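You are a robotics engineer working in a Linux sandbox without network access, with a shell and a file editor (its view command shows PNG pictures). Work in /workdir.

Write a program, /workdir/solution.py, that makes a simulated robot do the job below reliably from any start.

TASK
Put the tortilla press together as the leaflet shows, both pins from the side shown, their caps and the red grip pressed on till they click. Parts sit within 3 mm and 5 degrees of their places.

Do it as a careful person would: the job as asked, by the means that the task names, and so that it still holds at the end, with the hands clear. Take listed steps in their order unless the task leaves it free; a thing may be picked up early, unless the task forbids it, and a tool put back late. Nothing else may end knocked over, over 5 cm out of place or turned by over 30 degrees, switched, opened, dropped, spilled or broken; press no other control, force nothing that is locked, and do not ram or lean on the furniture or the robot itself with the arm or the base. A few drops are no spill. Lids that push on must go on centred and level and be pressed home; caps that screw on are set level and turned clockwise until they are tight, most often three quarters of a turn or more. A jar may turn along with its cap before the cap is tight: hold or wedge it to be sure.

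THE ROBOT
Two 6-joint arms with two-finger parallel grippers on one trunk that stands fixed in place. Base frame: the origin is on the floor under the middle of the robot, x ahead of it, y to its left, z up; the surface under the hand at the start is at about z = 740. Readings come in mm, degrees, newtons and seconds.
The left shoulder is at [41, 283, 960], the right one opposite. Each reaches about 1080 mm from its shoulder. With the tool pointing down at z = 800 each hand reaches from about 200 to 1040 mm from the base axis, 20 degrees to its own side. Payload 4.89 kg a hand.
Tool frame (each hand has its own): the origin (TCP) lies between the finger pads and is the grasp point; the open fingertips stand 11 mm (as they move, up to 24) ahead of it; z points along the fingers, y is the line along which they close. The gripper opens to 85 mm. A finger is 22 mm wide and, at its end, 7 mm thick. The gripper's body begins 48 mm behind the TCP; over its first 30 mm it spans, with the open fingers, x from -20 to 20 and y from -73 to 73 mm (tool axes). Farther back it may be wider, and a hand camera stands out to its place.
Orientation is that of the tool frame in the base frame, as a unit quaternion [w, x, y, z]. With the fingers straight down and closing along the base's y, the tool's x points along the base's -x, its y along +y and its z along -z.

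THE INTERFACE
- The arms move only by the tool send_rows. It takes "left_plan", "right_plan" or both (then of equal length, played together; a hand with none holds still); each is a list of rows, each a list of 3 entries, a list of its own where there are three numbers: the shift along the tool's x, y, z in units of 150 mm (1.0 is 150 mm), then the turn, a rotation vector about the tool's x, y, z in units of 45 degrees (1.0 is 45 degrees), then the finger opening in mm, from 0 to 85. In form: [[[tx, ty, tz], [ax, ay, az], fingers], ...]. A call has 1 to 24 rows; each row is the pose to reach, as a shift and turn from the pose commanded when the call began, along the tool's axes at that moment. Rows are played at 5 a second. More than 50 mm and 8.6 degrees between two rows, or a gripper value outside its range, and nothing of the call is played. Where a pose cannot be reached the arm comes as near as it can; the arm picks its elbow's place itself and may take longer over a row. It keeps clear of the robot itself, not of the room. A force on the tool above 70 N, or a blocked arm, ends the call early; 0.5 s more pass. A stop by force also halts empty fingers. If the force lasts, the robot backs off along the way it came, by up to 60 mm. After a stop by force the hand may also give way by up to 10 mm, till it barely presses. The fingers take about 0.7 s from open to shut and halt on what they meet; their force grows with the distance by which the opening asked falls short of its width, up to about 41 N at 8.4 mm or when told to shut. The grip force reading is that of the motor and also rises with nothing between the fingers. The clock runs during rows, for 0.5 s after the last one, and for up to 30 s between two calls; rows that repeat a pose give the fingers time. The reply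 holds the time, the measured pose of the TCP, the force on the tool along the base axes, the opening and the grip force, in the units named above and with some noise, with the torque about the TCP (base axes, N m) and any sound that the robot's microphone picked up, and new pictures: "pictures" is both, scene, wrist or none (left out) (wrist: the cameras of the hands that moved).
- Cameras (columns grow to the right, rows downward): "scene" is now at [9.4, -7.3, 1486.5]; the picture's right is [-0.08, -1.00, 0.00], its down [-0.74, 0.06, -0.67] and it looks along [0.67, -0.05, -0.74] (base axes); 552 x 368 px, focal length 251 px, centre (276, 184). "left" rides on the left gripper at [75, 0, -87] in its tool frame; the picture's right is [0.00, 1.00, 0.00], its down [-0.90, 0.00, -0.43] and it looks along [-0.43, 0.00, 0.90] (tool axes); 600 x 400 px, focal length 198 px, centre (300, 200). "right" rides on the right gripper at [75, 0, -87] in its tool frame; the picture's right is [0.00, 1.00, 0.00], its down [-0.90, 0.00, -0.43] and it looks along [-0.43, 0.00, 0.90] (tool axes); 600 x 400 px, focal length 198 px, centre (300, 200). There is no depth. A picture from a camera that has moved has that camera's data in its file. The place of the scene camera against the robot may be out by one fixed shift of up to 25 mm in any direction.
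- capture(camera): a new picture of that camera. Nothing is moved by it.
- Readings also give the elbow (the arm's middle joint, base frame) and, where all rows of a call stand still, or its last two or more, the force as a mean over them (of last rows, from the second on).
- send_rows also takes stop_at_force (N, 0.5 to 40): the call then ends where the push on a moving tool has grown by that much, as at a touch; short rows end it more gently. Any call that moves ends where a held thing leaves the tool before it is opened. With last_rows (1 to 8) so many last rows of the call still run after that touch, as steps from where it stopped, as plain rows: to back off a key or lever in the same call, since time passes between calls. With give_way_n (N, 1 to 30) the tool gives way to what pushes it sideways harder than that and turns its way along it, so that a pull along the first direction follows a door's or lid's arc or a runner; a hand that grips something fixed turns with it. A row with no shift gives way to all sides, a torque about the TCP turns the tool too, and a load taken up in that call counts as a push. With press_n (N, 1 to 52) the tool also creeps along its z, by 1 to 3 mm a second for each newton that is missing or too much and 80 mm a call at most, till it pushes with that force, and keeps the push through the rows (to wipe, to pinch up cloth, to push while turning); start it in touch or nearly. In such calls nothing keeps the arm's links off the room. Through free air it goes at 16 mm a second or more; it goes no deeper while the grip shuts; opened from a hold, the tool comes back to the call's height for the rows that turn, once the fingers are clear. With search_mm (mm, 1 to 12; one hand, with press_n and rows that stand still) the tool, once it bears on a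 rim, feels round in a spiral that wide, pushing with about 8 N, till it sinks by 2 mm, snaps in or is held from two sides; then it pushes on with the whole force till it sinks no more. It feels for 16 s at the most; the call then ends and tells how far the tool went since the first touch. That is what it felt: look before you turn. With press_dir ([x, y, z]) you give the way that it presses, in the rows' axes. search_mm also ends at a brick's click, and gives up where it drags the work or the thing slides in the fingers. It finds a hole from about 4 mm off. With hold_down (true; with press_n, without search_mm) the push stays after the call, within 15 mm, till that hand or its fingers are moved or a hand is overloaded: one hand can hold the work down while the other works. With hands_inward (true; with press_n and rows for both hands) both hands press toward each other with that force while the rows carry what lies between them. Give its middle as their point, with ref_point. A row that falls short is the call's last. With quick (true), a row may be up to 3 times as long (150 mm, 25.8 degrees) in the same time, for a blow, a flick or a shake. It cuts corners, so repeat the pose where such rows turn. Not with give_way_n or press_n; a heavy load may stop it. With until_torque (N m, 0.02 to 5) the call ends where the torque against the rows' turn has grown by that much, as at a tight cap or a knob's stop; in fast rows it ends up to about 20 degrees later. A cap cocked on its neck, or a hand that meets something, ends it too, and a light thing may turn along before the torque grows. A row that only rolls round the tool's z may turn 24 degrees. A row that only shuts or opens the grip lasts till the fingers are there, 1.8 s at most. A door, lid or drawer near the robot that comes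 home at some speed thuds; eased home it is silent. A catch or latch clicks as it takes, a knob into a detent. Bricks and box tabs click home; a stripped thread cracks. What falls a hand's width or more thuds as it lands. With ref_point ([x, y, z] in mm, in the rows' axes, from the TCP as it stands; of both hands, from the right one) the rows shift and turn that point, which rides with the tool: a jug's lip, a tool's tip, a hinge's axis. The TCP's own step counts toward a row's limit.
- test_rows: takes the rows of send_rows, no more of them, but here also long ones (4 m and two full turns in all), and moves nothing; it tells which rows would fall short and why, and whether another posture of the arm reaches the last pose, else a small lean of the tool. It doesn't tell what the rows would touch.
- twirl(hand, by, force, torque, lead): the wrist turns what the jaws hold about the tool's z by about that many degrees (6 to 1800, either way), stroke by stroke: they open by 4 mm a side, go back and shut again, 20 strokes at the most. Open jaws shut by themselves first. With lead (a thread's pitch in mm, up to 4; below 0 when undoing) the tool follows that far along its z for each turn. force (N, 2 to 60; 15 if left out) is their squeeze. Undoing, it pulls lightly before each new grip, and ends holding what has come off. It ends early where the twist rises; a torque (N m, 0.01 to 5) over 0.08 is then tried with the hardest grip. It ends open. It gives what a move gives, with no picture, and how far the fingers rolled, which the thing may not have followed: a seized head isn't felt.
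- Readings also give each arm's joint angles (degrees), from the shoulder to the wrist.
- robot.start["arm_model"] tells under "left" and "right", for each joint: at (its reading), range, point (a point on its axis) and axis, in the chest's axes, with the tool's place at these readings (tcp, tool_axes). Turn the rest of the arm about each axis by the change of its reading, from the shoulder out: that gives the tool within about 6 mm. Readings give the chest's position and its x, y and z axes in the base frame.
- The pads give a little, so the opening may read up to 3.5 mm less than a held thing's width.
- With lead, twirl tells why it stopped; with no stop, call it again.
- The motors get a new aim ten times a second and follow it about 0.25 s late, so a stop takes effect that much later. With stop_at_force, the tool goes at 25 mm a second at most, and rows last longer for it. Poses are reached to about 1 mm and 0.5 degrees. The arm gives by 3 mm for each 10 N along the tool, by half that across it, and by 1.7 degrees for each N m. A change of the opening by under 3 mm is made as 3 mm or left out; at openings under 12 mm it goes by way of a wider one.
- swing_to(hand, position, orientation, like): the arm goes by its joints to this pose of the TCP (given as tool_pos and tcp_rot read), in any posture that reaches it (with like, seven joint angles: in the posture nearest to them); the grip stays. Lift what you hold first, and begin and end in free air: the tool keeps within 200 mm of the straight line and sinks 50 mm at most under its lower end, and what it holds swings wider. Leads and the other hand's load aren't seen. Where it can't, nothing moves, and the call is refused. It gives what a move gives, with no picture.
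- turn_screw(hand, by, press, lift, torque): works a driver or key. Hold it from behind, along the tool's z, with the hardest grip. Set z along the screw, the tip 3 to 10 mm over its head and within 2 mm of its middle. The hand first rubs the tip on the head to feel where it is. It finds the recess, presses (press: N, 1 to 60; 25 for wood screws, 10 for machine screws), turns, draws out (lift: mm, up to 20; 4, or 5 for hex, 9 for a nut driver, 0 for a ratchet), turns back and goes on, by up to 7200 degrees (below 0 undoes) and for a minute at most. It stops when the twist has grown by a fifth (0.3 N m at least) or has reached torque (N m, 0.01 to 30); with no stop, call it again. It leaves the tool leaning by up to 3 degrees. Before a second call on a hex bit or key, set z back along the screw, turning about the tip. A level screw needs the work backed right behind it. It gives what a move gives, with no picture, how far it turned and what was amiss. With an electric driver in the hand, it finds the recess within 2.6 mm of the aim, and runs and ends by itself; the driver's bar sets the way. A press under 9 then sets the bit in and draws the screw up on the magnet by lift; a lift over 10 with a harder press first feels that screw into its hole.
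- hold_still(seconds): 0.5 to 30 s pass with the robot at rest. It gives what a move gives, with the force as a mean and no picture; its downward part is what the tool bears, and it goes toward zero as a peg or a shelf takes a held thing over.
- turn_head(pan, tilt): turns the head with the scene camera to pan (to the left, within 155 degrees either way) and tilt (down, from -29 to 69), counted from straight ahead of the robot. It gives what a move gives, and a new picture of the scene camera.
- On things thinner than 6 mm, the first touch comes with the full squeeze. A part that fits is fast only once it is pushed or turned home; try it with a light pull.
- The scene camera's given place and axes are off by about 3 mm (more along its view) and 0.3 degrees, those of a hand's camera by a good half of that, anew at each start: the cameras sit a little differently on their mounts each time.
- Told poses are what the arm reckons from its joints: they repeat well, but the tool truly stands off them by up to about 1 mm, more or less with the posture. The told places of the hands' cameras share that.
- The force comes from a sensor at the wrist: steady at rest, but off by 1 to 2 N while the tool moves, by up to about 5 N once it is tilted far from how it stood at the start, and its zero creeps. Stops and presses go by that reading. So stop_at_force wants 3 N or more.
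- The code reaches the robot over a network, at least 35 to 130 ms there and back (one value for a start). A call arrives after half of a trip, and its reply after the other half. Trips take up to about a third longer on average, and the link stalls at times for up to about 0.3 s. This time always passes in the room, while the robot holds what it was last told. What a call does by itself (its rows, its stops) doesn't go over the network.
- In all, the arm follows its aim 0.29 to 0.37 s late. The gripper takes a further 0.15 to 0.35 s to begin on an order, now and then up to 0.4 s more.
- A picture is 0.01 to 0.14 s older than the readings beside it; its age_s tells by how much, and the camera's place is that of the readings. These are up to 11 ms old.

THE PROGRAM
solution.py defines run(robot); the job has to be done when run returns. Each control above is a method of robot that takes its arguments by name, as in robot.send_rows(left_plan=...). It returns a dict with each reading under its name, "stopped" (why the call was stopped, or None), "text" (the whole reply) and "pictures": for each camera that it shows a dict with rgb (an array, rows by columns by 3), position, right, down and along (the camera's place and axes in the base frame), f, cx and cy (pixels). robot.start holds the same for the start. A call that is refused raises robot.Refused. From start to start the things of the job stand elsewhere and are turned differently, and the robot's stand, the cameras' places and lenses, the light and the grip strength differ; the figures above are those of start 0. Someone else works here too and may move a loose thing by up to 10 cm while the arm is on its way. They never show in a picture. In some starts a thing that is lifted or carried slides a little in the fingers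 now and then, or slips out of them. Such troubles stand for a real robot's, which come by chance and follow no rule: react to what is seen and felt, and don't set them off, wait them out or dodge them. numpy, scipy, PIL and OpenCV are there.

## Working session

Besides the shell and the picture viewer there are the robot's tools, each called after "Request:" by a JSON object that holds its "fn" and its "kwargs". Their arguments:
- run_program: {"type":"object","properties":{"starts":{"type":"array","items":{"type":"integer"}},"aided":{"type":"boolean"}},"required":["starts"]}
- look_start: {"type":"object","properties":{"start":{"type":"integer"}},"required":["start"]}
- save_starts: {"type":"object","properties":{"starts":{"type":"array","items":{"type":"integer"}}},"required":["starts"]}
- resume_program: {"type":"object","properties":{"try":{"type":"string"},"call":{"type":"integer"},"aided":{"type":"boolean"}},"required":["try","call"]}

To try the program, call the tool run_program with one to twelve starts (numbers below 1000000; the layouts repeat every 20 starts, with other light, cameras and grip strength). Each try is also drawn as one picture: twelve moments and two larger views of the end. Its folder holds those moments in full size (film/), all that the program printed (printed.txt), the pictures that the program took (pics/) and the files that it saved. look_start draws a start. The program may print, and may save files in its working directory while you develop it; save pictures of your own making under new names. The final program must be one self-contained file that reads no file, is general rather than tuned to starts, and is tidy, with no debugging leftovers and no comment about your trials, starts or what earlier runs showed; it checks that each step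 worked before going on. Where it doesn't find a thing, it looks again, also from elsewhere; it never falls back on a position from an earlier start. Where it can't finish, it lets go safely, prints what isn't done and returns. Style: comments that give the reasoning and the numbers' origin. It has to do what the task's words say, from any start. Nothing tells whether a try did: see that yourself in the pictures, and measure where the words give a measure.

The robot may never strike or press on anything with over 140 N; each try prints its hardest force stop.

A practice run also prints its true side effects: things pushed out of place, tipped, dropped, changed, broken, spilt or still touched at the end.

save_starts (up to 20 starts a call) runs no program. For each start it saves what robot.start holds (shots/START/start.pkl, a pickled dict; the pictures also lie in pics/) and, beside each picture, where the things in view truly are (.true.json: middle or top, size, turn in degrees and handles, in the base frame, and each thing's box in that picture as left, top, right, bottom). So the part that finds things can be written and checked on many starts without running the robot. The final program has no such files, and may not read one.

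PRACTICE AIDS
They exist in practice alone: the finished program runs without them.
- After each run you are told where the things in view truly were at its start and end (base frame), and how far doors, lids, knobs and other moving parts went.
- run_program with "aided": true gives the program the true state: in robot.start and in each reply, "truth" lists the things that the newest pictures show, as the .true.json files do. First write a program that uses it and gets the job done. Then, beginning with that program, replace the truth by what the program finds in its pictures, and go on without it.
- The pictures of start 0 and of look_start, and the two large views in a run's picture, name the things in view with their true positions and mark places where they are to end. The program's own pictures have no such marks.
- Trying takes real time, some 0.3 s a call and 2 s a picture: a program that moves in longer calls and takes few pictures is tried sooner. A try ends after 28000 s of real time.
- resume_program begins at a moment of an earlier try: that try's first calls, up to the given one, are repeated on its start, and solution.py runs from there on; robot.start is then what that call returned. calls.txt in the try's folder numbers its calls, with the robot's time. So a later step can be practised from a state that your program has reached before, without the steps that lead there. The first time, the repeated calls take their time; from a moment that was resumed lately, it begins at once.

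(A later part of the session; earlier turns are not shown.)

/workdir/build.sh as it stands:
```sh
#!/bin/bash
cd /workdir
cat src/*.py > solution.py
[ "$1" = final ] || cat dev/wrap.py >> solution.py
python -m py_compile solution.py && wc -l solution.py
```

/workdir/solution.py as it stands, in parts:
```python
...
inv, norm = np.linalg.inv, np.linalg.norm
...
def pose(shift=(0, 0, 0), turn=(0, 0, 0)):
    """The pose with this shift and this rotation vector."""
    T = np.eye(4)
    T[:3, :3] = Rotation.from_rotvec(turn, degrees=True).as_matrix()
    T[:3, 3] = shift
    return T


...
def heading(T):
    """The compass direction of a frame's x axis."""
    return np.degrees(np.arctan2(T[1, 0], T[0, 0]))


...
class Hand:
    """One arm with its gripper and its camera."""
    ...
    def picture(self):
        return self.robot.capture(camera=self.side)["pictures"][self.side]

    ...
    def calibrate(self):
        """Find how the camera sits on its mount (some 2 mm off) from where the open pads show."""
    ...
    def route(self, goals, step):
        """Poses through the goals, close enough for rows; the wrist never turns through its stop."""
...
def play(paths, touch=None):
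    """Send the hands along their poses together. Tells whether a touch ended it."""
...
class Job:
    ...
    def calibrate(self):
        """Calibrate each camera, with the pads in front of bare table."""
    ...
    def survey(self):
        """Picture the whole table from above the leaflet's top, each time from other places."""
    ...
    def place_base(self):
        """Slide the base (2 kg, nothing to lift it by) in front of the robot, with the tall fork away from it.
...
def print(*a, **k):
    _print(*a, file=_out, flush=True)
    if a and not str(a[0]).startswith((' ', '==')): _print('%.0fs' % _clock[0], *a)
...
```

Request:
{"fn": "run_program", "kwargs": {"starts": [1,2,3,4,5,7], "aided": true}}

```text
start 1: the program ran to its end; ended at 50 s after 25 calls; force stops 0; side effects: none; picture: runs/013_start1/film.png
truly, at the start (base frame, mm): press base middle [578.0, -109.0, 774.0], turned 90.0 degrees; press plate middle [689.0, 187.0, 753.0], turned 62.0 degrees; press lever middle [551.0, -355.0, 762.0], turned -10.0 degrees; hinge pin middle [668.0, -315.0, 755.0], turned -102.0 degrees; hinge pin middle [717.0, -325.0, 755.0], turned -102.0 degrees; lever grip middle [832.0, -324.0, 752.0], turned 160.0 degrees; pin cap middle [574.0, 347.0, 748.0], turned 92.0 degrees; pin cap middle [745.0, 343.0, 748.0], turned 53.0 degrees; narrow drying board middle [549.0, -363.0, 747.0], turned -100.0 degrees; pin rest middle [692.0, -320.0, 746.0], turned -102.0 degrees; instruction leaflet middle [958.0, 266.0, 873.0], turned -89.0 degrees
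truly, at the end (base frame, mm): press base middle [582.0, -53.0, 774.0], turned 96.0 degrees; press plate middle [689.0, 187.0, 753.0], turned 62.0 degrees; press lever middle [551.0, -355.0, 762.0], turned -10.0 degrees; hinge pin middle [668.0, -315.0, 755.0], turned -102.0 degrees; hinge pin middle [717.0, -325.0, 755.0], turned -102.0 degrees; lever grip middle [832.0, -324.0, 752.0], turned 160.0 degrees; narrow drying board middle [549.0, -363.0, 747.0], turned -100.0 degrees; pin rest middle [692.0, -320.0, 746.0], turned -102.0 degrees
49s base: stopped in row 23 (left hand): the held thing left the tool; the commanded pose is now the measured one
50s Traceback (most recent call last):
  File "solution.py", line 879, in run
    step()
    ~~~~^^
  File "solution.py", line 651, in place_base
    hand.move(*path[1:], step=12)
    ~~~~~~~~~^^^^^^^^^^^^^^^^^^^^
  File "solution.py", line 387, in move
    stopped = play({self: self.route(goals, 8 if touch else step)}, touch)
  File "solution.py", line 431, in play
    raise Trouble(reply["stopped"])
<run_path>.Trouble: stopped in row 23 (left hand): the held thing left the tool; the commanded pose is now the measured one

During handling of the above exception, another exception occurred:

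Traceback (most recent call last):
  File "solution.py", line 963, in run
    try: _run(_Robot(robot))
         ~~~~^^^^^^^^^^^^^^^
  File "solution.py", line 883, in run
    job.recover()
    ~~~~~~~~~~~^^
  File "solution.py", line 718, in recover
    self.park(hand)
    ~~~~~~~~~^^^^^^
  File "solution.py", line 490, in park
    self.travel(hand, upright((480, 340 * hand.outward, self.table + 200)))
    ~~~~~~~~~~~^^^^^^^^^^^^^^^^^^^^^^^^^^^^^^^^^^^^^^^^^^^^^^^^^^^^^^^^^^^^
  File "solution.py", line 487, in travel
    hand.travel(goal, self.table + CRUISE, opening)
    ~~~~~~~~~~~^^^^^^^^^^^^^^^^^^^^^^^^^^^^^^^^^^^^
  File "solution.py", line 400, in travel
    self.move(raised(self.aim, max(height - self.aim[2, 3], 0)), raised(goal, height - goal[2, 3]), goal)
    ~~~~~~~~~^^^^^^^^^^^^^^^^^^^^^^^^^^^^^^^^^^^^^^^^^^^^^^^^^^^^^^^^^^^^^^^^^^^^^^^^^^^^^^^^^^^^^^^^^^^^
  File "solution.py", line 387, in move
    stopped = play({self: self.route(goals, 8 if touch else step)}, touch)
  File "solution.py", line 431, in play
    raise Trouble(reply["stopped"])
<run_path>.Trouble: stopped in row 1 (left hand): the held thing left the tool; the commanded pose is now the measured one

start 2: the program ran to its end; ended at 448 s after 224 calls; force stops 0; side effects: none; picture: runs/013_start2/film.png
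truly, at the start (base frame, mm): press base middle [588.0, 11.0, 774.0], turned -78.0 degrees; press plate middle [609.0, 243.0, 753.0], turned -101.0 degrees; press lever middle [671.0, -276.0, 762.0], turned 6.0 degrees; hinge pin middle [842.0, -74.0, 755.0], turned -54.0 degrees; hinge pin middle [882.0, -45.0, 755.0], turned -54.0 degrees; lever grip middle [906.0, -266.0, 752.0], turned 175.0 degrees; pin cap middle [559.0, 396.0, 748.0], turned 122.0 degrees; pin cap middle [675.0, 440.0, 748.0], turned 127.0 degrees; narrow drying board middle [672.0, -283.0, 747.0], turned -84.0 degrees; instruction leaflet middle [981.0, 419.0, 873.0], turned -109.0 degrees; pin rest middle [862.0, -60.0, 746.0], turned -54.0 degrees
truly, at the end (base frame, mm): press base middle [542.0, 7.0, 774.0], turned -88.0 degrees; press plate middle [528.0, 7.0, 776.0], turned -88.0 degrees; press lever middle [541.0, 6.0, 797.0], turned -88.0 degrees; hinge pin middle [442.0, 2.0, 772.0], turned -175.0 degrees; hinge pin middle [882.0, -45.0, 755.0], turned -52.0 degrees; lever grip middle [906.0, -266.0, 752.0], turned 175.0 degrees; pin cap middle [559.0, 396.0, 748.0], turned 122.0 degrees; narrow drying board middle [673.0, -283.0, 747.0], turned -84.0 degrees
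220s lever: the lever is not where it was
382s lever: the lever does not lie right
403s lever: no lever is in sight
425s lever: no lever is in sight
443s not done: lever

start 3: the program ran to its end; ended at 718 s after 354 calls; force stops 0; side effects: none; picture: runs/013_start3/film.png
truly, at the start (base frame, mm): press base middle [812.0, -115.0, 774.0], turned -95.0 degrees; press plate middle [666.0, 180.0, 753.0], turned -29.0 degrees; press lever middle [567.0, -363.0, 762.0], turned 19.0 degrees; hinge pin middle [834.0, -279.0, 755.0], turned -121.0 degrees; hinge pin middle [877.0, -305.0, 755.0], turned -121.0 degrees; lever grip middle [734.0, -368.0, 752.0], turned -180.0 degrees; pin cap middle [732.0, 375.0, 748.0], turned 58.0 degrees; pin cap middle [782.0, 371.0, 748.0], turned 124.0 degrees; narrow drying board middle [569.0, -370.0, 747.0], turned -71.0 degrees; pin rest middle [855.0, -292.0, 746.0], turned -121.0 degrees
truly, at the end (base frame, mm): press base middle [543.0, -6.0, 774.0], turned -92.0 degrees; press plate middle [530.0, -5.0, 776.0], turned -93.0 degrees; press lever middle [541.0, -6.0, 797.0], turned -92.0 degrees; hinge pin middle [643.0, -13.0, 797.0], turned -8.0 degrees; hinge pin middle [443.0, -4.0, 773.0], turned -178.0 degrees; lever grip middle [443.0, -2.0, 797.0], turned -25.0 degrees; pin cap middle [645.0, 21.0, 797.0], turned -8.0 degrees; pin cap middle [445.0, 30.0, 773.0], turned -135.0 degrees; narrow drying board middle [570.0, -370.0, 747.0], turned -71.0 degrees; pin rest middle [856.0, -292.0, 746.0], turned -121.0 degrees; instruction leaflet middle [917.0, 310.0, 873.0], turned -91.0 degrees
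39s base: stopped in row 16 (left hand): the held thing left the tool; the commanded pose is now the measured one
75s base: stopped in row 17 (left hand): the held thing left the tool; the commanded pose is now the measured one
151s pin 1: no pin is in sight
447s pin 2: the pin does not go on

start 4: the program ran to its end; ended at 529 s after 245 calls; force stops 0; side effects: none; picture: runs/013_start4/film.png
truly, at the start (base frame, mm): press base middle [691.0, -24.0, 774.0], turned -63.0 degrees; press plate middle [497.0, 219.0, 753.0], turned 100.0 degrees; press lever middle [610.0, -338.0, 762.0], turned 19.0 degrees; hinge pin middle [792.0, -246.0, 755.0], turned -90.0 degrees; hinge pin middle [842.0, -246.0, 755.0], turned -90.0 degrees; lever grip middle [846.0, -412.0, 752.0], turned 157.0 degrees; pin cap middle [733.0, 353.0, 748.0], turned 94.0 degrees; pin cap middle [579.0, 351.0, 748.0], turned 118.0 degrees; narrow drying board middle [613.0, -346.0, 747.0], turned -71.0 degrees; pin rest middle [817.0, -246.0, 746.0], turned -90.0 degrees; instruction leaflet middle [890.0, 353.0, 873.0], turned -94.0 degrees
truly, at the end (base frame, mm): press base middle [540.0, -36.0, 774.0], turned -86.0 degrees; press plate middle [526.0, -37.0, 776.0], turned -86.0 degrees; press lever middle [538.0, -36.0, 797.0], turned -87.0 degrees; hinge pin middle [441.0, -45.0, 773.0], turned -155.0 degrees; hinge pin middle [640.0, -32.0, 797.0], turned -2.0 degrees; lever grip middle [441.0, -42.0, 797.0], turned 16.0 degrees; pin cap middle [638.0, 2.0, 797.0], turned 0.0 degrees; pin cap middle [439.0, -11.0, 773.0], turned -7.0 degrees; narrow drying board middle [613.0, -345.0, 747.0], turned -71.0 degrees; pin rest middle [817.0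, -246.0, 746.0], turned -90.0 degrees; instruction leaflet middle [890.0, 353.0, 873.0], turned -94.0 degrees
42s base: stopped in row 16 (right hand): the held thing left the tool; the commanded pose is now the measured one
57s base: no base is in sight

start 5: the program ran to its end; ended at 579 s after 250 calls; force stops 0; side effects: none; picture: runs/013_start5/film.png
truly, at the start (base frame, mm): press base middle [622.0, -87.0, 774.0], turned 73.0 degrees; press plate middle [712.0, 160.0, 753.0], turned -165.0 degrees; press lever middle [507.0, -344.0, 762.0], turned -25.0 degrees; hinge pin middle [871.0, -173.0, 755.0], turned -105.0 degrees; hinge pin middle [920.0, -186.0, 755.0], turned -105.0 degrees; lever grip middle [786.0, -378.0, 752.0], turned 149.0 degrees; pin cap middle [528.0, 271.0, 748.0], turned 60.0 degrees; pin cap middle [587.0, 368.0, 748.0], turned 69.0 degrees; narrow drying board middle [503.0, -351.0, 747.0], turned -115.0 degrees
truly, at the end (base frame, mm): press base middle [528.0, -6.0, 774.0], turned -86.0 degrees; press plate middle [515.0, -7.0, 776.0], turned -86.0 degrees; press lever middle [526.0, -5.0, 797.0], turned -86.0 degrees; hinge pin middle [429.0, -15.0, 773.0], turned -171.0 degrees; hinge pin middle [628.0, -2.0, 797.0], turned -174.0 degrees; lever grip middle [429.0, -12.0, 797.0], turned 26.0 degrees; pin cap middle [626.0, 32.0, 797.0], turned -174.0 degrees; pin cap middle [427.0, 18.0, 773.0], turned -166.0 degrees; narrow drying board middle [504.0, -351.0, 747.0], turned -115.0 degrees
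53s base: stopped in row 5 (right hand): the held thing left the tool; the commanded pose is now the measured one
109s base: the base is not where it was

start 7: the program ran to its end; ended at 847 s after 441 calls; force stops 0; side effects: none; picture: runs/013_start7/film.png
truly, at the start (base frame, mm): press base middle [655.0, -88.0, 774.0], turned 0.0 degrees; press plate middle [651.0, 168.0, 753.0], turned -106.0 degrees; press lever middle [499.0, -329.0, 762.0], turned 3.0 degrees; hinge pin middle [639.0, -272.0, 755.0], turned -115.0 degrees; hinge pin middle [685.0, -293.0, 755.0], turned -115.0 degrees; lever grip middle [694.0, -427.0, 752.0], turned 168.0 degrees; pin cap middle [671.0, 381.0, 748.0], turned 94.0 degrees; pin cap middle [703.0, 322.0, 748.0], turned 65.0 degrees; narrow drying board middle [499.0, -337.0, 747.0], turned -87.0 degrees; pin rest middle [662.0, -283.0, 746.0], turned -115.0 degrees; instruction leaflet middle [892.0, 127.0, 873.0], turned -92.0 degrees
truly, at the end (base frame, mm): press base middle [489.0, -6.0, 774.0], turned -85.0 degrees; press plate middle [475.0, -6.0, 776.0], turned -85.0 degrees; press lever middle [487.0, -6.0, 797.0], turned -85.0 degrees; hinge pin middle [390.0, -17.0, 773.0], turned -172.0 degrees; hinge pin middle [589.0, 0.0, 797.0], turned -174.0 degrees; lever grip middle [696.0, -423.0, 752.0], turned 169.0 degrees; pin cap middle [387.0, 17.0, 773.0], turned 4.0 degrees; pin cap middle [586.0, 34.0, 797.0], turned -174.0 degrees; narrow drying board middle [500.0, -337.0, 747.0], turned -87.0 degrees; pin rest middle [668.0, -285.0, 746.0], turned -114.0 degrees
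41s base: stopped in row 12 (right hand): the held thing left the tool; the commanded pose is now the measured one
77s base: stopped in row 24 (right hand): the held thing left the tool; the commanded pose is now the measured one
117s base: stopped in row 8 (right hand): the held thing left the tool; the commanded pose is now the measured one
554s grip: the grip does not go on
640s grip: the grip does not go on
727s grip: the grip does not go on
812s grip: the grip does not go on
841s not done: grip
```

```bash
cd /workdir; for s in 1 2 3 4 5 7; do stat -c '%y %n' runs/013_start$s/v001.png runs/013_start$s/fits.pkl; done; for s in 1 3 4 5 7; do echo "--- $s"; sed -n '/== base/,/== plate/p' runs/013_start$s/log.txt | grep -v recognise | cut -c1-200 | head -40; done
```

```text
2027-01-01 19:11:49.119390288 +0000 runs/013_start1/v001.png
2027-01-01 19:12:28.801858458 +0000 runs/013_start1/fits.pkl
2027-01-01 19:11:35.475389712 +0000 runs/013_start2/v001.png
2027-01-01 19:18:43.655407772 +0000 runs/013_start2/fits.pkl
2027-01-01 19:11:34.111389655 +0000 runs/013_start3/v001.png
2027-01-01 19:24:19.723421947 +0000 runs/013_start3/fits.pkl
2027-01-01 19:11:47.539390221 +0000 runs/013_start4/v001.png
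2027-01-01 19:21:46.603415489 +0000 runs/013_start4/fits.pkl
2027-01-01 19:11:35.315389705 +0000 runs/013_start5/v001.png
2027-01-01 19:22:27.195417201 +0000 runs/013_start5/fits.pkl
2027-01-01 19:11:35.135389698 +0000 runs/013_start7/v001.png
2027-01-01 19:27:34.299430154 +0000 runs/013_start7/fits.pkl
--- 1
== base
  fit 6 find_base [5, 6, 7, 8] base 0.66 e [-1.4 -0.1  0.7] -0.3 t0
  fit 7 find_base [5, 6, 7, 8] base 0.44 e [-0.2 -0.2  0.9] 179.7 t0
  refine 8 [9] base 0.96 e [-1.1  0.3 -1.1] -0.4 t0 [96 80]
   41s place_base l [ 477.  -107.8  794.8] F [-0.2 -0.1  0.1] gap 66.5  
   43s place_base l [ 477.  -108.   794.9] F [-0.3  1.5  0.8] gap 44.1  
   49s place_base l [466.5 -94.4 795.3] F [-0.5 -1.1  0.7] gap 0.0 stopped in row 23 (left hand): the held thing left the tool; the commanded pose is now the measured one 
base: stopped in row 23 (left hand): the held thing left the tool; the commanded pose is now the measured one
   50s travel l [465.9 -94.  822.6] F [ 0.   0.9 -0.1] gap 0.0 stopped in row 1 (left hand): the held thing left the tool; the commanded pose is now the measured one 
Traceback (most recent call last):
  File "solution.py", line 879, in run
    step()
    ~~~~^^
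  File "solution.py", line 651, in place_base
    hand.move(*path[1:], step=12)
    ~~~~~~~~~^^^^^^^^^^^^^^^^^^^^
  File "solution.py", line 387, in move
    stopped = play({self: self.route(goals, 8 if touch else step)}, touch)
  File "solution.py", line 431, in play
    raise Trouble(reply["stopped"])
<run_path>.Trouble: stopped in row 23 (left hand): the held thing left the tool; the commanded pose is now the measured one

During handling of the above exception, another exception occurred:

Traceback (most recent call last):
  File "solution.py", line 963, in run
    try: _run(_Robot(robot))
         ~~~~^^^^^^^^^^^^^^^
  File "solution.py", line 883, in run
    job.recover()
    ~~~~~~~~~~~^^
  File "solution.py", line 718, in recover
    self.park(hand)
    ~~~~~~~~~^^^^^^
  File "solution.py", line 490, in park
    self.travel(hand, upright((480, 340 * hand.outward, self.table + 200)))
    ~~~~~~~~~~~^^^^^^^^^^^^^^^^^^^^^^^^^^^^^^^^^^^^^^^^^^^^^^^^^^^^^^^^^^^^
  File "solution.py", line 487, in travel
    hand.travel(goal, self.table + CRUISE, opening)
    ~~~~~~~~~~~^^^^^^^^^^^^^^^^^^^^^^^^^^^^^^^^^^^^
--- 3
== base
  fit 7 find_base [4, 5, 6, 7] base 0.80 e [ 0.   0.5 -1. ] 0.3 t0
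  fit 8 find_base [4, 5, 6, 7] base 0.60 e [-2.1  0.6 -1. ] -179.5 t0
  refine 9 [8] base 0.84 e [ 0.8  0.6 -1.7] 0.3 t0 [84 70]
   33s place_base l [ 712.6 -106.5  771.3] F [-0.4  0.   0.3] gap 66.5  
   35s place_base l [ 712.5 -106.5  771.2] F [-0.9 -1.4  1.1] gap 44.1  
   39s place_base l [544.6 -36.1 771. ] F [ 0.1 -0.1  0.6] gap 19.2 stopped in row 16 (left hand): the held thing left the tool; the commanded pose is now the measured one 
base: stopped in row 16 (left hand): the held thing left the tool; the commanded pose is now the measured one
   41s let_go l [544.4 -36.1 771. ] F [ 0.  -0.1  0.8] gap 30.8  
== base
  fit 15 find_base [9, 10, 11, 12] base 0.77 e [-0.6 -0.1 -0.5] -0.5 t0
  fit 16 find_base [9, 10, 11, 12] base 0.51 e [-2.4  0.1 -0.3] 179.7 t0
  refine 17 [13] base 0.82 e [ 0.3  0.2 -1.1] -0.3 t0 [81 69]
   69s place_base l [597.3 -46.1 771.6] F [ 0.1 -0.4  0.5] gap 66.5  
   72s place_base l [597.2 -46.1 771.6] F [0.  0.3 0.6] gap 44.1  
   75s place_base l [438.6  10.8 772. ] F [0.4 0.3 0.7] gap 0.3 stopped in row 17 (left hand): the held thing left the tool; the commanded pose is now the measured one 
base: stopped in row 17 (left hand): the held thing left the tool; the commanded pose is now the measured one
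== base
  fit 25 find_base [14, 15, 16, 17] base 0.84 e [-0.8 -0.4 -0.7] -0.2 t0
  fit 26 find_base [14, 15, 16, 17] base 0.63 e [-2.7  0.1 -0.6] 179.8 t0
  refine 27 [18] base 0.79 e [-0.3 -0.3 -1.5] -0.1 t0 [79 69]
   104s place_base l [477.8  11.1 771.5] F [0.4 0.1 0.4] gap 66.1  
   106s place_base l [477.7  11.2 771.5] F [-0.1 -0.5  0.3] gap 44.1  
   110s place_base l [437.   -0.1 771. ] F [ 0.1  0.3 -0.5] gap 66.1  
  fit 29 inspect [19, 20] base 0.94 e [ 0.  -0.2 -1.1] 0.2 t0
== plate
--- 4
== base
  fit 10 find_base [5, 6, 7, 8] base 0.79 e [ 0.6  0.3 -1.1] -0.4 t0
  fit 11 find_base [5, 6, 7, 8] base 0.57 e [-1.1 -0.6 -1.1] 179.8 t0
  refine 12 [9] base 0.96 e [ 0.1  0.3 -0.5] -0.5 t0 [96 77]
   36s place_base r [601.5 -68.3 771.5] F [1.3 0.1 0.6] gap 66.4  
   38s place_base r [601.2 -67.8 771.7] F [ 0.1 -0.3  0.1] gap 44.0  
   42s place_base r [428.9 -69.1 772.3] F [0.5 0.3 0.6] gap 0.0 stopped in row 16 (right hand): the held thing left the tool; the commanded pose is now the measured one 
base: stopped in row 16 (right hand): the held thing left the tool; the commanded pose is now the measured one
== base
base: no base is in sight
== base
  fit 24 find_base [14, 15, 16, 17] base 0.80 e [ 0.4 -0.2 -1.2] -0.5 t0
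  fit 25 find_base [14, 15, 16, 17] base 0.60 e [-1.3 -0.8 -1.3] 179.6 t0
  refine 26 [18] base 0.97 e [-0.1  0.3 -0.8] -0.5 t0 [97 77]
   87s place_base r [467.5 -58.9 772.2] F [0.4 0.4 0.3] gap 66.1  
   89s place_base r [467.3 -58.7 772.2] F [-0.4 -0.4  0.8] gap 44.0  
   94s place_base r [435.4 -42.8 770.8] F [ 0.  -0.3  0.1] gap 66.1  
  fit 28 inspect [19, 20] base 0.93 e [ 0.7  0.2 -1.4] -0.1 t0
== plate
--- 5
== base
  fit 8 find_base [5, 6, 7, 8] base 0.78 e [ 0.6 -0.6 -0. ] 0.1 t0
  fit 9 find_base [5, 6, 7, 8] base 0.58 e [ 2.4 -1.1 -0. ] -179.9 t0
  refine 10 [9] base 0.91 e [ 0.1 -0.1 -0.3] -0.0 t0 [90 78]
   43s place_base r [526.6 -57.9 796.1] F [-0.3  0.1  0.9] gap 65.9  
   45s place_base r [526.3 -58.3 796.1] F [-1.2  0.2  1.8] gap 44.1  
   53s place_base r [503.6 103.6 797.6] F [-0.4 -0.3  0.5] gap 0.0 stopped in row 5 (right hand): the held thing left the tool; the commanded pose is now the measured one 
base: stopped in row 5 (right hand): the held thing left the tool; the commanded pose is now the measured one
== base
  fit 16 find_base [10, 11, 12, 13] base 0.74 e [ 0.6 -1.  -0.5] 0.2 t0
  fit 17 find_base [10, 11, 12, 13] base 0.57 e [ 1.6 -2.4 -0.5] -179.9 t0
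  refine 18 [14] base 0.83 e [ 0.1  0.7 -0.7] 0.2 t0 [82 67]
   84s place_base r [494.3  71.  796.6] F [0.  0.  0.8] gap 66.3  
   87s place_base r [493.8  71.1 796.5] F [-0.9  0.9  0.2] gap 44.1  
   99s place_base r [638.6 -14.6 794.1] F [-0.1  0.3  0.2] gap 65.5  
  fit 20 inspect [15, 16] base 0.03 e [58.9 15.5 -0.5] -34.5 t0
base: the base is not where it was
== base
  fit 23 find_base [17, 18, 19, 20] base 0.82 e [ 0.5 -0.3 -1. ] 0.3 t0
  fit 24 find_base [17, 18, 19, 20] base 0.65 e [-1.  -1.3 -1. ] -179.6 t0
  refine 25 [21] base 0.95 e [ 0.9  0.5 -0.9] 0.2 t0 [95 75]
   139s place_base r [403.5 -83.5 772.4] F [-0.3 -0.1  0.6] gap 66.3  
   141s place_base r [403.3 -83.5 772.4] F [-0.2 -0.6  0.6] gap 44.1  
   147s place_base r [436.1 -14.6 772. ] F [-0.4  0.   0. ] gap 66.3  
  fit 27 inspect [22, 23] base 0.91 e [ 1.1  0.5 -0.3] -0.2 t0
== plate
--- 7
== base
  fit 6 find_base [5, 6, 7, 8] base 0.72 e [-1.1  0.4  0.3] 0.5 t0
  fit 7 find_base [5, 6, 7, 8] base 0.58 e [-1.1 -1.6  0.2] -179.4 t0
  refine 8 [9] base 0.95 e [ 0.  -0.6  1.1] 0.4 t0 [94 81]
   36s place_base r [654.5  11.3 797.4] F [0.1 0.5 0.5] gap 66.3  
   38s place_base r [654.1  11.4 797.5] F [-0.3  0.6  0.9] gap 44.1  
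   41s place_base r [526.5  68.4 797.7] F [ 0.6 -0.4  0.9] gap 0.0 stopped in row 12 (right hand): the held thing left the tool; the commanded pose is now the measured one 
base: stopped in row 12 (right hand): the held thing left the tool; the commanded pose is now the measured one
== base
  fit 14 find_base [10, 11, 12, 13] base 0.70 e [-0.5  0.2 -0.3] 0.3 t0
  fit 15 find_base [10, 11, 12, 13] base 0.54 e [ 0.5 -1.3 -0.5] -179.6 t0
  refine 16 [14] base 0.95 e [ 0.1 -0.3  0.7] 0.2 t0 [95 81]
   70s place_base r [533.9  36.8 797.2] F [ 0.  -0.3  0.8] gap 66.0  
   72s place_base r [533.2  36.8 797.1] F [-5.1 -1.3  2.3] gap 44.1  
   77s place_base r [521.2  84.7 798.4] F [3.7 6.2 0.4] gap 0.0 stopped in row 24 (right hand): the held thing left the tool; the commanded pose is now the measured one 
base: stopped in row 24 (right hand): the held thing left the tool; the commanded pose is now the measured one
== base
  fit 22 find_base [15, 16, 17, 18] base 0.81 e [-0.5 -0.4 -0.4] 0.2 t0
  fit 23 find_base [15, 16, 17, 18] base 0.60 e [-0.  -2.1 -0.4] -179.8 t0
  refine 24 [19] base 0.95 e [-0.  -0.5  0.9] 0.1 t0 [94 80]
   107s place_base r [498.5  56.  798.1] F [ 0.6  0.2 -0.1] gap 66.0  
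   109s place_base r [498.8  56.1 798.2] F [-0.3 -0.4  0.9] gap 44.1  
   117s place_base r [594.9  -7.5 798.7] F [ 2.4 -0.1  1.2] gap 0.0 stopped in row 8 (right hand): the held thing left the tool; the commanded pose is now the measured one 
base: stopped in row 8 (right hand): the held thing left the tool; the commanded pose is now the measured one
== base
  fit 28 find_base [20, 21, 22, 23] base 0.72 e [-0.4  0.5 -0.1] 0.3 t0
  fit 29 find_base [20, 21, 22, 23] base 0.51 e [-1.7 -0.8 -0. ] -179.8 t0
  refine 30 [24] base 0.92 e [ 0.6 -0.3 -0.3] 0.4 t0 [92 74]
   145s place_base r [ 415.4 -140.9  772.3] F [0.  0.1 0.8] gap 66.0  
   147s place_base r [ 415.1 -140.9  772.2] F [-1.3  1.2  1.2] gap 44.1  
   153s place_base r [390.2 -14.5 770.6] F [-0.4 -0.2  0.5] gap 66.3  
  fit 32 inspect [25, 26] base 0.92 e [ 0.2 -0.  -0.6] -0.0 t0
== plate
```

```bash
cd /workdir && cat > tmp/exp.py <<'EOF'
def _run(robot):
    job = Job(robot); job.calibrate(); job.survey()
    mv = Hand.move
    def move(s, *goals, step=40, touch=None):
        if step != 12: return mv(s, *goals, step=step, touch=touch)
        R = s.route(goals, 12)
        for i in range(0, len(R), 2):
            try: play({s: R[i:i + 2]})
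            except Trouble as t: print(' T', t)
            p = s.picture()
            t = [t for t in p['truth'] if t['name'] == 'press base']
            if t:
                B = pose(t[0]['centre'], t[0]['yaw'] * Z) @ pose((0, -1, -34))
                print('  v%d' % p['n'], 'tool', s.T[:3, 3], 'in base', (inv(B) @ s.T)[:3, 3], '%.1f' % heading(inv(B) @ s.T), 'F', s.force, 'gap', s.gap, t[0]['centre'], t[0]['tilt'])
    Hand.move = move
    job.place_base()
EOF
./build.sh && cat tmp/exp.py >> solution.py
```

```text
965 solution.py
```

Request:
{"fn": "run_program", "kwargs": {"starts": [4,1], "aided": true}}

```text
start 4: the program ran to its end; ended at 64 s after 52 calls; force stops 0; side effects: none; picture: runs/014_start4/film.png
truly, at the start (base frame, mm): press base middle [691.0, -24.0, 774.0], turned -63.0 degrees; press plate middle [497.0, 219.0, 753.0], turned 100.0 degrees; press lever middle [610.0, -338.0, 762.0], turned 19.0 degrees; hinge pin middle [792.0, -246.0, 755.0], turned -90.0 degrees; hinge pin middle [842.0, -246.0, 755.0], turned -90.0 degrees; lever grip middle [846.0, -412.0, 752.0], turned 157.0 degrees; pin cap middle [733.0, 353.0, 748.0], turned 94.0 degrees; pin cap middle [579.0, 351.0, 748.0], turned 118.0 degrees; narrow drying board middle [613.0, -346.0, 747.0], turned -71.0 degrees; pin rest middle [817.0, -246.0, 746.0], turned -90.0 degrees; instruction leaflet middle [890.0, 353.0, 873.0], turned -94.0 degrees
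truly, at the end (base frame, mm): press base middle [541.0, -23.0, 774.0], turned -86.0 degrees; press plate middle [497.0, 219.0, 753.0], turned 100.0 degrees; press lever middle [610.0, -338.0, 762.0], turned 19.0 degrees; hinge pin middle [792.0, -246.0, 755.0], turned -90.0 degrees; hinge pin middle [842.0, -246.0, 755.0], turned -90.0 degrees; lever grip middle [846.0, -412.0, 752.0], turned 157.0 degrees; pin cap middle [733.0, 353.0, 748.0], turned 94.0 degrees; narrow drying board middle [613.0, -346.0, 747.0], turned -71.0 degrees; pin rest middle [817.0, -246.0, 746.0], turned -90.0 degrees; instruction leaflet middle [890.0, 353.0, 873.0], turned -94.0 degrees

start 1: the program ran to its end; ended at 87 s after 85 calls; force stops 0; side effects: none; picture: runs/014_start1/film.png
truly, at the start (base frame, mm): press base middle [578.0, -109.0, 774.0], turned 90.0 degrees; press plate middle [689.0, 187.0, 753.0], turned 62.0 degrees; press lever middle [551.0, -355.0, 762.0], turned -10.0 degrees; hinge pin middle [668.0, -315.0, 755.0], turned -102.0 degrees; hinge pin middle [717.0, -325.0, 755.0], turned -102.0 degrees; lever grip middle [832.0, -324.0, 752.0], turned 160.0 degrees; pin cap middle [574.0, 347.0, 748.0], turned 92.0 degrees; pin cap middle [745.0, 343.0, 748.0], turned 53.0 degrees; narrow drying board middle [549.0, -363.0, 747.0], turned -100.0 degrees; pin rest middle [692.0, -320.0, 746.0], turned -102.0 degrees; instruction leaflet middle [958.0, 266.0, 873.0], turned -89.0 degrees
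truly, at the end (base frame, mm): press base middle [581.0, -40.0, 774.0], turned 102.0 degrees; press plate middle [689.0, 187.0, 753.0], turned 62.0 degrees; press lever middle [551.0, -355.0, 762.0], turned -10.0 degrees; hinge pin middle [668.0, -315.0, 755.0], turned -102.0 degrees; hinge pin middle [717.0, -325.0, 755.0], turned -102.0 degrees; lever grip middle [832.0, -324.0, 752.0], turned 160.0 degrees; pin cap middle [745.0, 343.0, 748.0], turned 53.0 degrees; narrow drying board middle [549.0, -363.0, 747.0], turned -100.0 degrees; pin rest middle [692.0, -320.0, 746.0], turned -102.0 degrees; instruction leaflet middle [958.0, 266.0, 873.0], turned -89.0 degrees
87s Traceback (most recent call last):
  File "solution.py", line 963, in run
    try: _run(_Robot(robot))
         ~~~~^^^^^^^^^^^^^^^
  File "solution.py", line 981, in _run
    job.place_base()
    ~~~~~~~~~~~~~~^^
  File "solution.py", line 654, in place_base
    self.inspect(self.left)
    ~~~~~~~~~~~~^^^^^^^^^^^
  File "solution.py", line 570, in inspect
    raise Trouble("the base is not where it was")
<run_path>.Trouble: the base is not where it was
```

```bash
cd /workdir && for s in 4 1; do grep -v recognise runs/014_start$s/log.txt | cut -c1-190 | head -36; done
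```

```text
  mount left 0.78 [ 74.3  -2.1 -88.2]
  mount left 0.48 [ 73.6  -1.7 -87.5]
  mount left 0.93 [ 74.4  -2.1 -88.3]
  mount right 0.91 [ 75.   -1.8 -85.8]
  fit 10 find_base [5, 6, 7, 8] base 0.79 e [ 0.5  0.4 -1.6] -0.4 t0
  fit 11 find_base [5, 6, 7, 8] base 0.57 e [-1.2 -0.5 -1.5] 179.8 t0
  refine 12 [9] base 0.96 e [-0.   0.4 -0.7] -0.5 t0 [96 77]
   36s move r [601.4 -68.3 771.8] F [ 0.9 -0.1  0.4] gap 66.4  
   38s place_base r [601.3 -68.1 771.9] F [ 0.5 -0.4  0.7] gap 44.0  
  v10 tool [581.  -68.9 771.6] in base [  -0.4 -101.4   31.6] -89.5 F [7.5 0.1 0.3] gap 44.0 [674.0, -26.0, 774.0] 0
  v11 tool [558.9 -70.1 772. ] in base [  -1.1 -103.4   32. ] -89.7 F [ 8.6 -0.9  0.3] gap 44.0 [654.0, -27.0, 774.0] 0
  v12 tool [536.2 -71.3 772.1] in base [   0.3 -107.3   32.1] -88.7 F [ 8.5 -1.1  0.3] gap 44.0 [635.0, -27.0, 774.0] 0
  v13 tool [513.2 -72.1 772.2] in base [  -1.1 -109.9   32.2] -88.6 F [ 8.8 -0.6  0.2] gap 44.5 [615.0, -28.0, 774.0] 0
  v14 tool [490.7 -72.7 772.3] in base [  -0.9 -113.    32.3] -87.5 F [ 8.  -0.7  0.6] gap 44.5 [596.0, -29.0, 774.0] 0
  v15 tool [468.3 -73.4 772.4] in base [  -0.5 -116.    32.4] -86.5 F [ 9.7 -0.3  0. ] gap 44.5 [577.0, -30.0, 774.0] 0
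  v16 tool [445.7 -73.9 772.6] in base [   0.2 -118.3   32.6] -85.3 F [ 9.  -0.1  0.5] gap 44.5 [557.0, -31.0, 774.0] 0
  v17 tool [430.3 -68.7 772.3] in base [   0.1 -120.7   32.3] -85.4 F [ 6.1 -1.6  0.9] gap 44.5 [546.0, -31.0, 774.0] 0
  v18 tool [424.4 -56.7 771.7] in base [  -0.8 -121.    31.7] -88.1 F [ 2.3 -1.7  0.2] gap 44.0 [543.0, -28.0, 774.0] 0
  v19 tool [421.1 -42.5 771.3] in base [   0.5 -121.2   31.3] -89.9 F [0.7 2.7 0.1] gap 44.0 [542.0, -25.0, 774.0] 0
  v20 tool [420.4 -29.2 771. ] in base [  -1.3 -120.8   31. ] -92.5 F [0.5 3.2 0.5] gap 44.0 [542.0, -22.0, 774.0] 0
  v21 tool [420.2 -29.1 771.1] in base [  -1.4 -121.    31.1] -92.9 F [-0.1  2.6  0.3] gap 44.0 [542.0, -22.0, 774.0] 0
   55s place_base r [420.  -29.4 771. ] F [ 0.4 -0.3  0.5] gap 66.4  
  fit 14 inspect [22, 23] base 0.95 e [ 1.1  0.4 -1.2] -0.3 t0
  mount left 0.91 [ 74.3  -0.5 -85.8]
  mount right 0.46 [ 76.8   3.4 -88.3]
  mount right 0.68 [ 76.6   3.5 -88.2]
  mount right 0.66 [ 76.7   3.4 -88.2]
  fit 6 find_base [5, 6, 7, 8] base 0.67 e [-1.2 -0.1  0.5] -0.3 t0
  fit 7 find_base [5, 6, 7, 8] base 0.46 e [-0.4 -0.2  0.8] 179.7 t0
  refine 8 [9] base 0.97 e [-1.3  0.7 -1.3] -0.3 t0 [96 79]
   41s move l [ 477.  -108.1  794.8] F [-0.7 -0.1  0.3] gap 66.5  
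   43s place_base l [ 476.9 -108.   794.8] F [ 0.2 -1.7  0.1] gap 44.1  
  v10 tool [467.5 -89.2 794.3] in base [  0.6 103.8  54.3] -88.1 F [ 1.8 -7.3  0.3] gap 44.8 [570.0, -97.0, 774.0] 0
  v11 tool [457.9 -68.7 794. ] in base [ -1.2 104.9  54. ] -83.9 F [ 0.9 -7.4  0.3] gap 46.0 [561.0, -82.0, 774.0] 0
  v12 tool [449.  -47.4 793.7] in base [ -1.5 107.   53.7] -79.9 F [ 0.5 -5.6 -0.5] gap 46.7 [553.0, -68.0, 774.0] 0
  v13 tool [438.5 -26.2 793.8] in base [ -2.4 110.1  53.8] -75.6 F [ 2.2 -5.2 -0.9] gap 47.1 [544.0, -54.0, 774.0] 0
  v14 tool [434.1 -21.7 793.8] in base [ -2.3 111.1  53.8] -73.1 F [-0.8 -5.1 -0.5] gap 47.5 [541.0, -48.0, 774.0] 0
  v15 tool [435.3 -35.5 793.4] in base [ -3.8 111.5  53.4] -70.9 F [-1.6 -2.7 -0.5] gap 47.9 [545.0, -49.0, 774.0] 0
  v16 tool [438.5 -48.7 793.2] in base [ -3.5 111.5  53.2] -69.1 F [-1.  -2.4 -0.9] gap 47.9 [549.0, -51.0, 774.0] 0
  v17 tool [443.6 -61.8 793. ] in base [ -4.  112.8  53. ] -67.2 F [-1.3 -4.3 -0.8] gap 47.9 [555.0, -52.0, 774.0] 0
  v18 tool [450.1 -73.3 793.9] in base [ -9.5 114.9  53.9] -62.9 F [-5.3 -2.1 -0.5] gap 39.1 [562.0, -50.0, 774.0] 0
  v19 tool [459.1 -84.5 793.4] in base [-10.1 115.1  53.4] -61.3 F [-2.8 -5.1  0.4] gap 39.1 [568.0, -49.0, 774.0] 0
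   58s place_base l [466.6 -96.7 795.5] F [-5.1 -5.8  0.4] gap 0.0 stopped in row 2 (left hand): the held thing left the tool; the commanded pose is now the measured one 
 T stopped in row 2 (left hand): the held thing left the tool; the commanded pose is now the measured one
  v20 tool [466.6 -96.7 795.5] in base [-28.5 120.9  55.5] -52.3 F [-5.1 -5.8  0.4] gap 0.0 [577.0, -42.0, 774.0] 0
   59s place_base l [483.2 -98.3 794.5] F [-0.7 -0.1  0.8] gap 0.0 stopped in row 2 (left hand): the held thing left the tool; the commanded pose is now the measured one 
 T stopped in row 2 (left hand): the held thing left the tool; the commanded pose is now the measured one
  v21 tool [483.2 -98.3 794.5] in base [-36.7 108.8  54.5] -43.6 F [-0.7 -0.1  0.8] gap 0.0 [581.0, -40.0, 774.0] 0
  v22 tool [ 493.5 -107.8  795.6] in base [-48.1 100.7  55.6] -35.8 F [-0.1 -0.1 -0.7] gap 0.0 [581.0, -40.0, 774.0] 0
  v23 tool [ 506.5 -112.1  795.3] in base [-55.   88.9  55.3] -28.0 F [-0.1 -0.2 -0.4] gap 0.0 [581.0, -40.0, 774.0] 0
  v24 tool [ 520.1 -115.1  795.5] in base [-60.8  76.2  55.5] -19.9 F [-0.3  0.4  0. ] gap 0.0 [581.0, -40.0, 774.0] 0
  v25 tool [ 533.8 -116.   795.5] in base [-64.5  63.   55.5] -12.2 F [-0.2  0.   0.1] gap 0.0 [581.0, -40.0, 774.0] 0
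  v26 tool [ 547.4 -115.8  795.1] in base [-67.2  49.6  55.1] -4.6 F [-0.1  0.8  0.1] gap 0.0 [581.0, -40.0, 774.0] 0
  v27 tool [ 561.1 -112.6  795.1] in base [-66.9  35.6  55.1] 3.5 F [-0.2  0.1 -0.2] gap 0.0 [581.0, -40.0, 774.0] 0
  v28 tool [ 574.4 -108.4  795.2] in base [-65.5  21.7  55.2] 11.3 F [0.  0.3 0.3] gap 0.0 [581.0, -40.0, 774.0] 0
  v29 tool [ 587.  -102.4  795.5] in base [-62.3   8.1  55.5] 19.0 F [ 0.1 -0.3 -0.2] gap 0.0 [581.0, -40.0, 774.0] 0
  v30 tool [597.7 -94.6 794.5] in base [-56.9  -4.   54.5] 27.0 F [-0.5 -0.6  0.3] gap 0.0 [581.0, -40.0, 774.0] 0
  v31 tool [608.7 -85.1 794.5] in base [-49.9 -16.7  54.5] 34.8 F [ 0.1 -0.4 -0.5] gap 0.0 [581.0, -40.0, 774.0] 0
  v32 tool [617.2 -74.6 794.4] in base [-41.4 -27.2  54.4] 42.6 F [-0.4  0.4 -0.2] gap 0.0 [581.0, -40.0, 774.0] 0
```

```bash
cd /workdir && cat > dev/lg.sh <<'EOF'
#!/bin/bash
# lg.sh run start from to [width]
sed -n "/== $3/,/== $4/p" /workdir/runs/$(printf %03d $1)_start$2/log.txt | cut -c1-${5:-200}
EOF
chmod +x dev/lg.sh; sed -n '/== lever/,$p' runs/013_start2/log.txt | sed -E 's/\| (plate|pin|cap) [^|]*//g' | cut -c1-170 | head -60
```

```text
== lever
  recognise 3 0.73 lever 0.00 e [168.2 577.5  -0.3] -24.7 t90
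  recognise 4 0.89 lever 0.00 e [  5.7  44.8 -14.5] 179.0 t90
  recognise 5 0.79 lever 0.00 e [213.3 512.9  -0.5] -114.4 t90
  recognise 6 1.17 lever 0.00 e [ -1.2  -0.9 -14.5] -0.5 t90
  recognise 29 0.89 lever 0.00 e [  7.4   6.4 -15. ] -1.2 t90
lever: the lever is not where it was
== lever
  recognise 30 0.87 lever 0.00 e [-366.8  581.1  -14.7] 173.8 t90
  recognise 31 0.99 lever 0.00 e [11.2 -3.3 -0.4] -2.3 t90
  recognise 32 0.78 lever 0.00 e [260.9 500.  -14.3] 65.3 t90
  recognise 33 1.12 lever 0.00 e [  5.1   1.9 -14.5] 0.5 t90
  recognise 34 0.91 lever 0.00 e [  6.9   6.  -15.3] -1.2 t90
  refine 163 [34, 35] lever 0.59 e [ 1.4  0.7 -5.6] 0.1 t90 [41 58]
  last view 0.68
  refine 166 [34, 35, 36] lever 0.64 e [ 2.2 -2.2 -7.1] 0.1 t90 [62 63]
  last view 0.73
   256s take r [ 671.5 -262.6  773. ] F [-0.1  0.3  0.4] gap 32.5  
   258s take r [ 671.5 -262.6  773.1] F [-0.1  0.7  0.3] gap 16.1  
  fit 174 sight [37] lever 0.67 e [ -2.7  -0.7 -13.7] -0.1 t90 | base 0.87 e [-0.1  0.1 -1. ] -0.1 t0 
  slid [-1.6  0.2  5.  -0.   6.5 -0.2] gap 16.1
   272s lay_in r [557.3   7.7 820. ] F [-0.1  0.  -1.3] gap 16.1 TOUCH 
   274s let_go r [557.2   7.7 820. ] F [-0.1  0.1 -0.2] gap 27.9  
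  fit 175 inspect [38, 39] base 0.59 e [ 0.7  0.3 -0.4] -0.1 t0 | lever 0.70 e [ 0.7  0.7 -2.1] -0.0 t90
  faults lever [-0.4  1.5 -2.1 -0.5  1.5 -1.3]
   296s take r [557.    8.4 813.2] F [0.3 0.2 0.6] gap 31.6  
   298s take r [557.    8.4 813.3] F [0.2 0.1 0.8] gap 16.1  
  fit 181 sight [40] lever 0.73 e [-2.9  1.2 -2.3] -0.6 t90 | base 0.65 e [ 0.1 -0.  -0.7] 0.1 t0 
  slid [-3.8 -0.8 -0.1 -0.1  0.5  0.5] gap 16.1
   304s lay_in r [559.1   6.4 816.3] F [ 0.5  0.2 -1.1] gap 16.1 TOUCH 
   306s let_go r [559.1   6.4 816.3] F [0.1 0.2 0. ] gap 28.5  
  fit 182 inspect [41, 42] base 0.63 e [ 0.9  0.1 -0.4] -0.1 t0 | lever 0.68 e [ 1.1  0.1 -2.1] -0.4 t90
  faults lever [ 3.4  1.6 -2.2  0.6  1.5 -1.2]
   328s take r [557.7   5.8 813.5] F [ 0.3 -0.1  0.6] gap 31.9  
   330s take r [557.7   6.  813.6] F [0.7 0.9 0.2] gap 16.1  
  fit 188 sight [43] lever 0.74 e [-1.7  0.9 -0.3] -0.9 t90 | base 0.68 e [ 0.3  0.  -0.5] -0.0 t0 
  slid [-3.3 -0.9 -0.8 -0.  -0.3  0.5] gap 16.1
   336s lay_in r [558.7   7.1 813.8] F [0.8 0.7 0.3] gap 16.1 TOUCH 
   338s let_go r [558.7   7.1 813.8] F [0.3 0.6 0.4] gap 28.5  
  fit 189 inspect [44, 45] base 0.54 e [ 0.7  0.2 -0.1] -0.1 t0 | lever 0.62 e [ 1.   0.7 -1.8] 0.4 t90
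  faults lever [ 1.4  2.8 -2.2 -0.5  2.7 -1.1]
   360s take r [558.7   7.2 813.4] F [ 0.   0.7 -0.2] gap 31.6  
   362s take r [558.5   7.1 813.4] F [ 0.4  0.3 -0.2] gap 16.1  
  fit 195 sight [46] lever 0.67 e [-2.   0.7 -1.1] -0.8 t90 | base 0.62 e [ 0.2 -0.1 -0.5] -0.0 t0 
  slid [-4.2 -0.8 -0.4  0.   0.3  0.6] gap 16.1
   368s lay_in r [559.2   6.6 814. ] F [ 0.8  0.1 -0.8] gap 16.1 TOUCH 
   370s let_go r [559.2   6.6 814.1] F [0.6 0.4 0.3] gap 28.5  
  fit 196 inspect [47, 48] base 0.53 e [0.5 0.2 0. ] -0.1 t0 | lever 0.64 e [ 1.  -0.1 -2. ] 0.3 t90
  faults lever [ 2.1  2.  -2.4  0.3  2.  -1.6]
lever: the lever does not lie right
== lever
  recognise 49 0.73 lever 0.00 e [-357.5  424.9  -35.4] 88.0 t90
  recognise 50 0.76 lever 0.00 e [-239.3 -314.8  -49. ] 89.2 t90
  recognise 51 0.79 lever 0.00 e [337.6 229.1 -35.6] -20.3 t90
lever: no lever is in sight
== lever
  recognise 53 0.73 lever 0.00 e [298.9 295.8 -35.4] 69.1 t90
  recognise 55 0.80 lever 0.00 e [354.1 230.8 -49.2] -20.6 t90
lever: no lever is in sight
not done: lever
```

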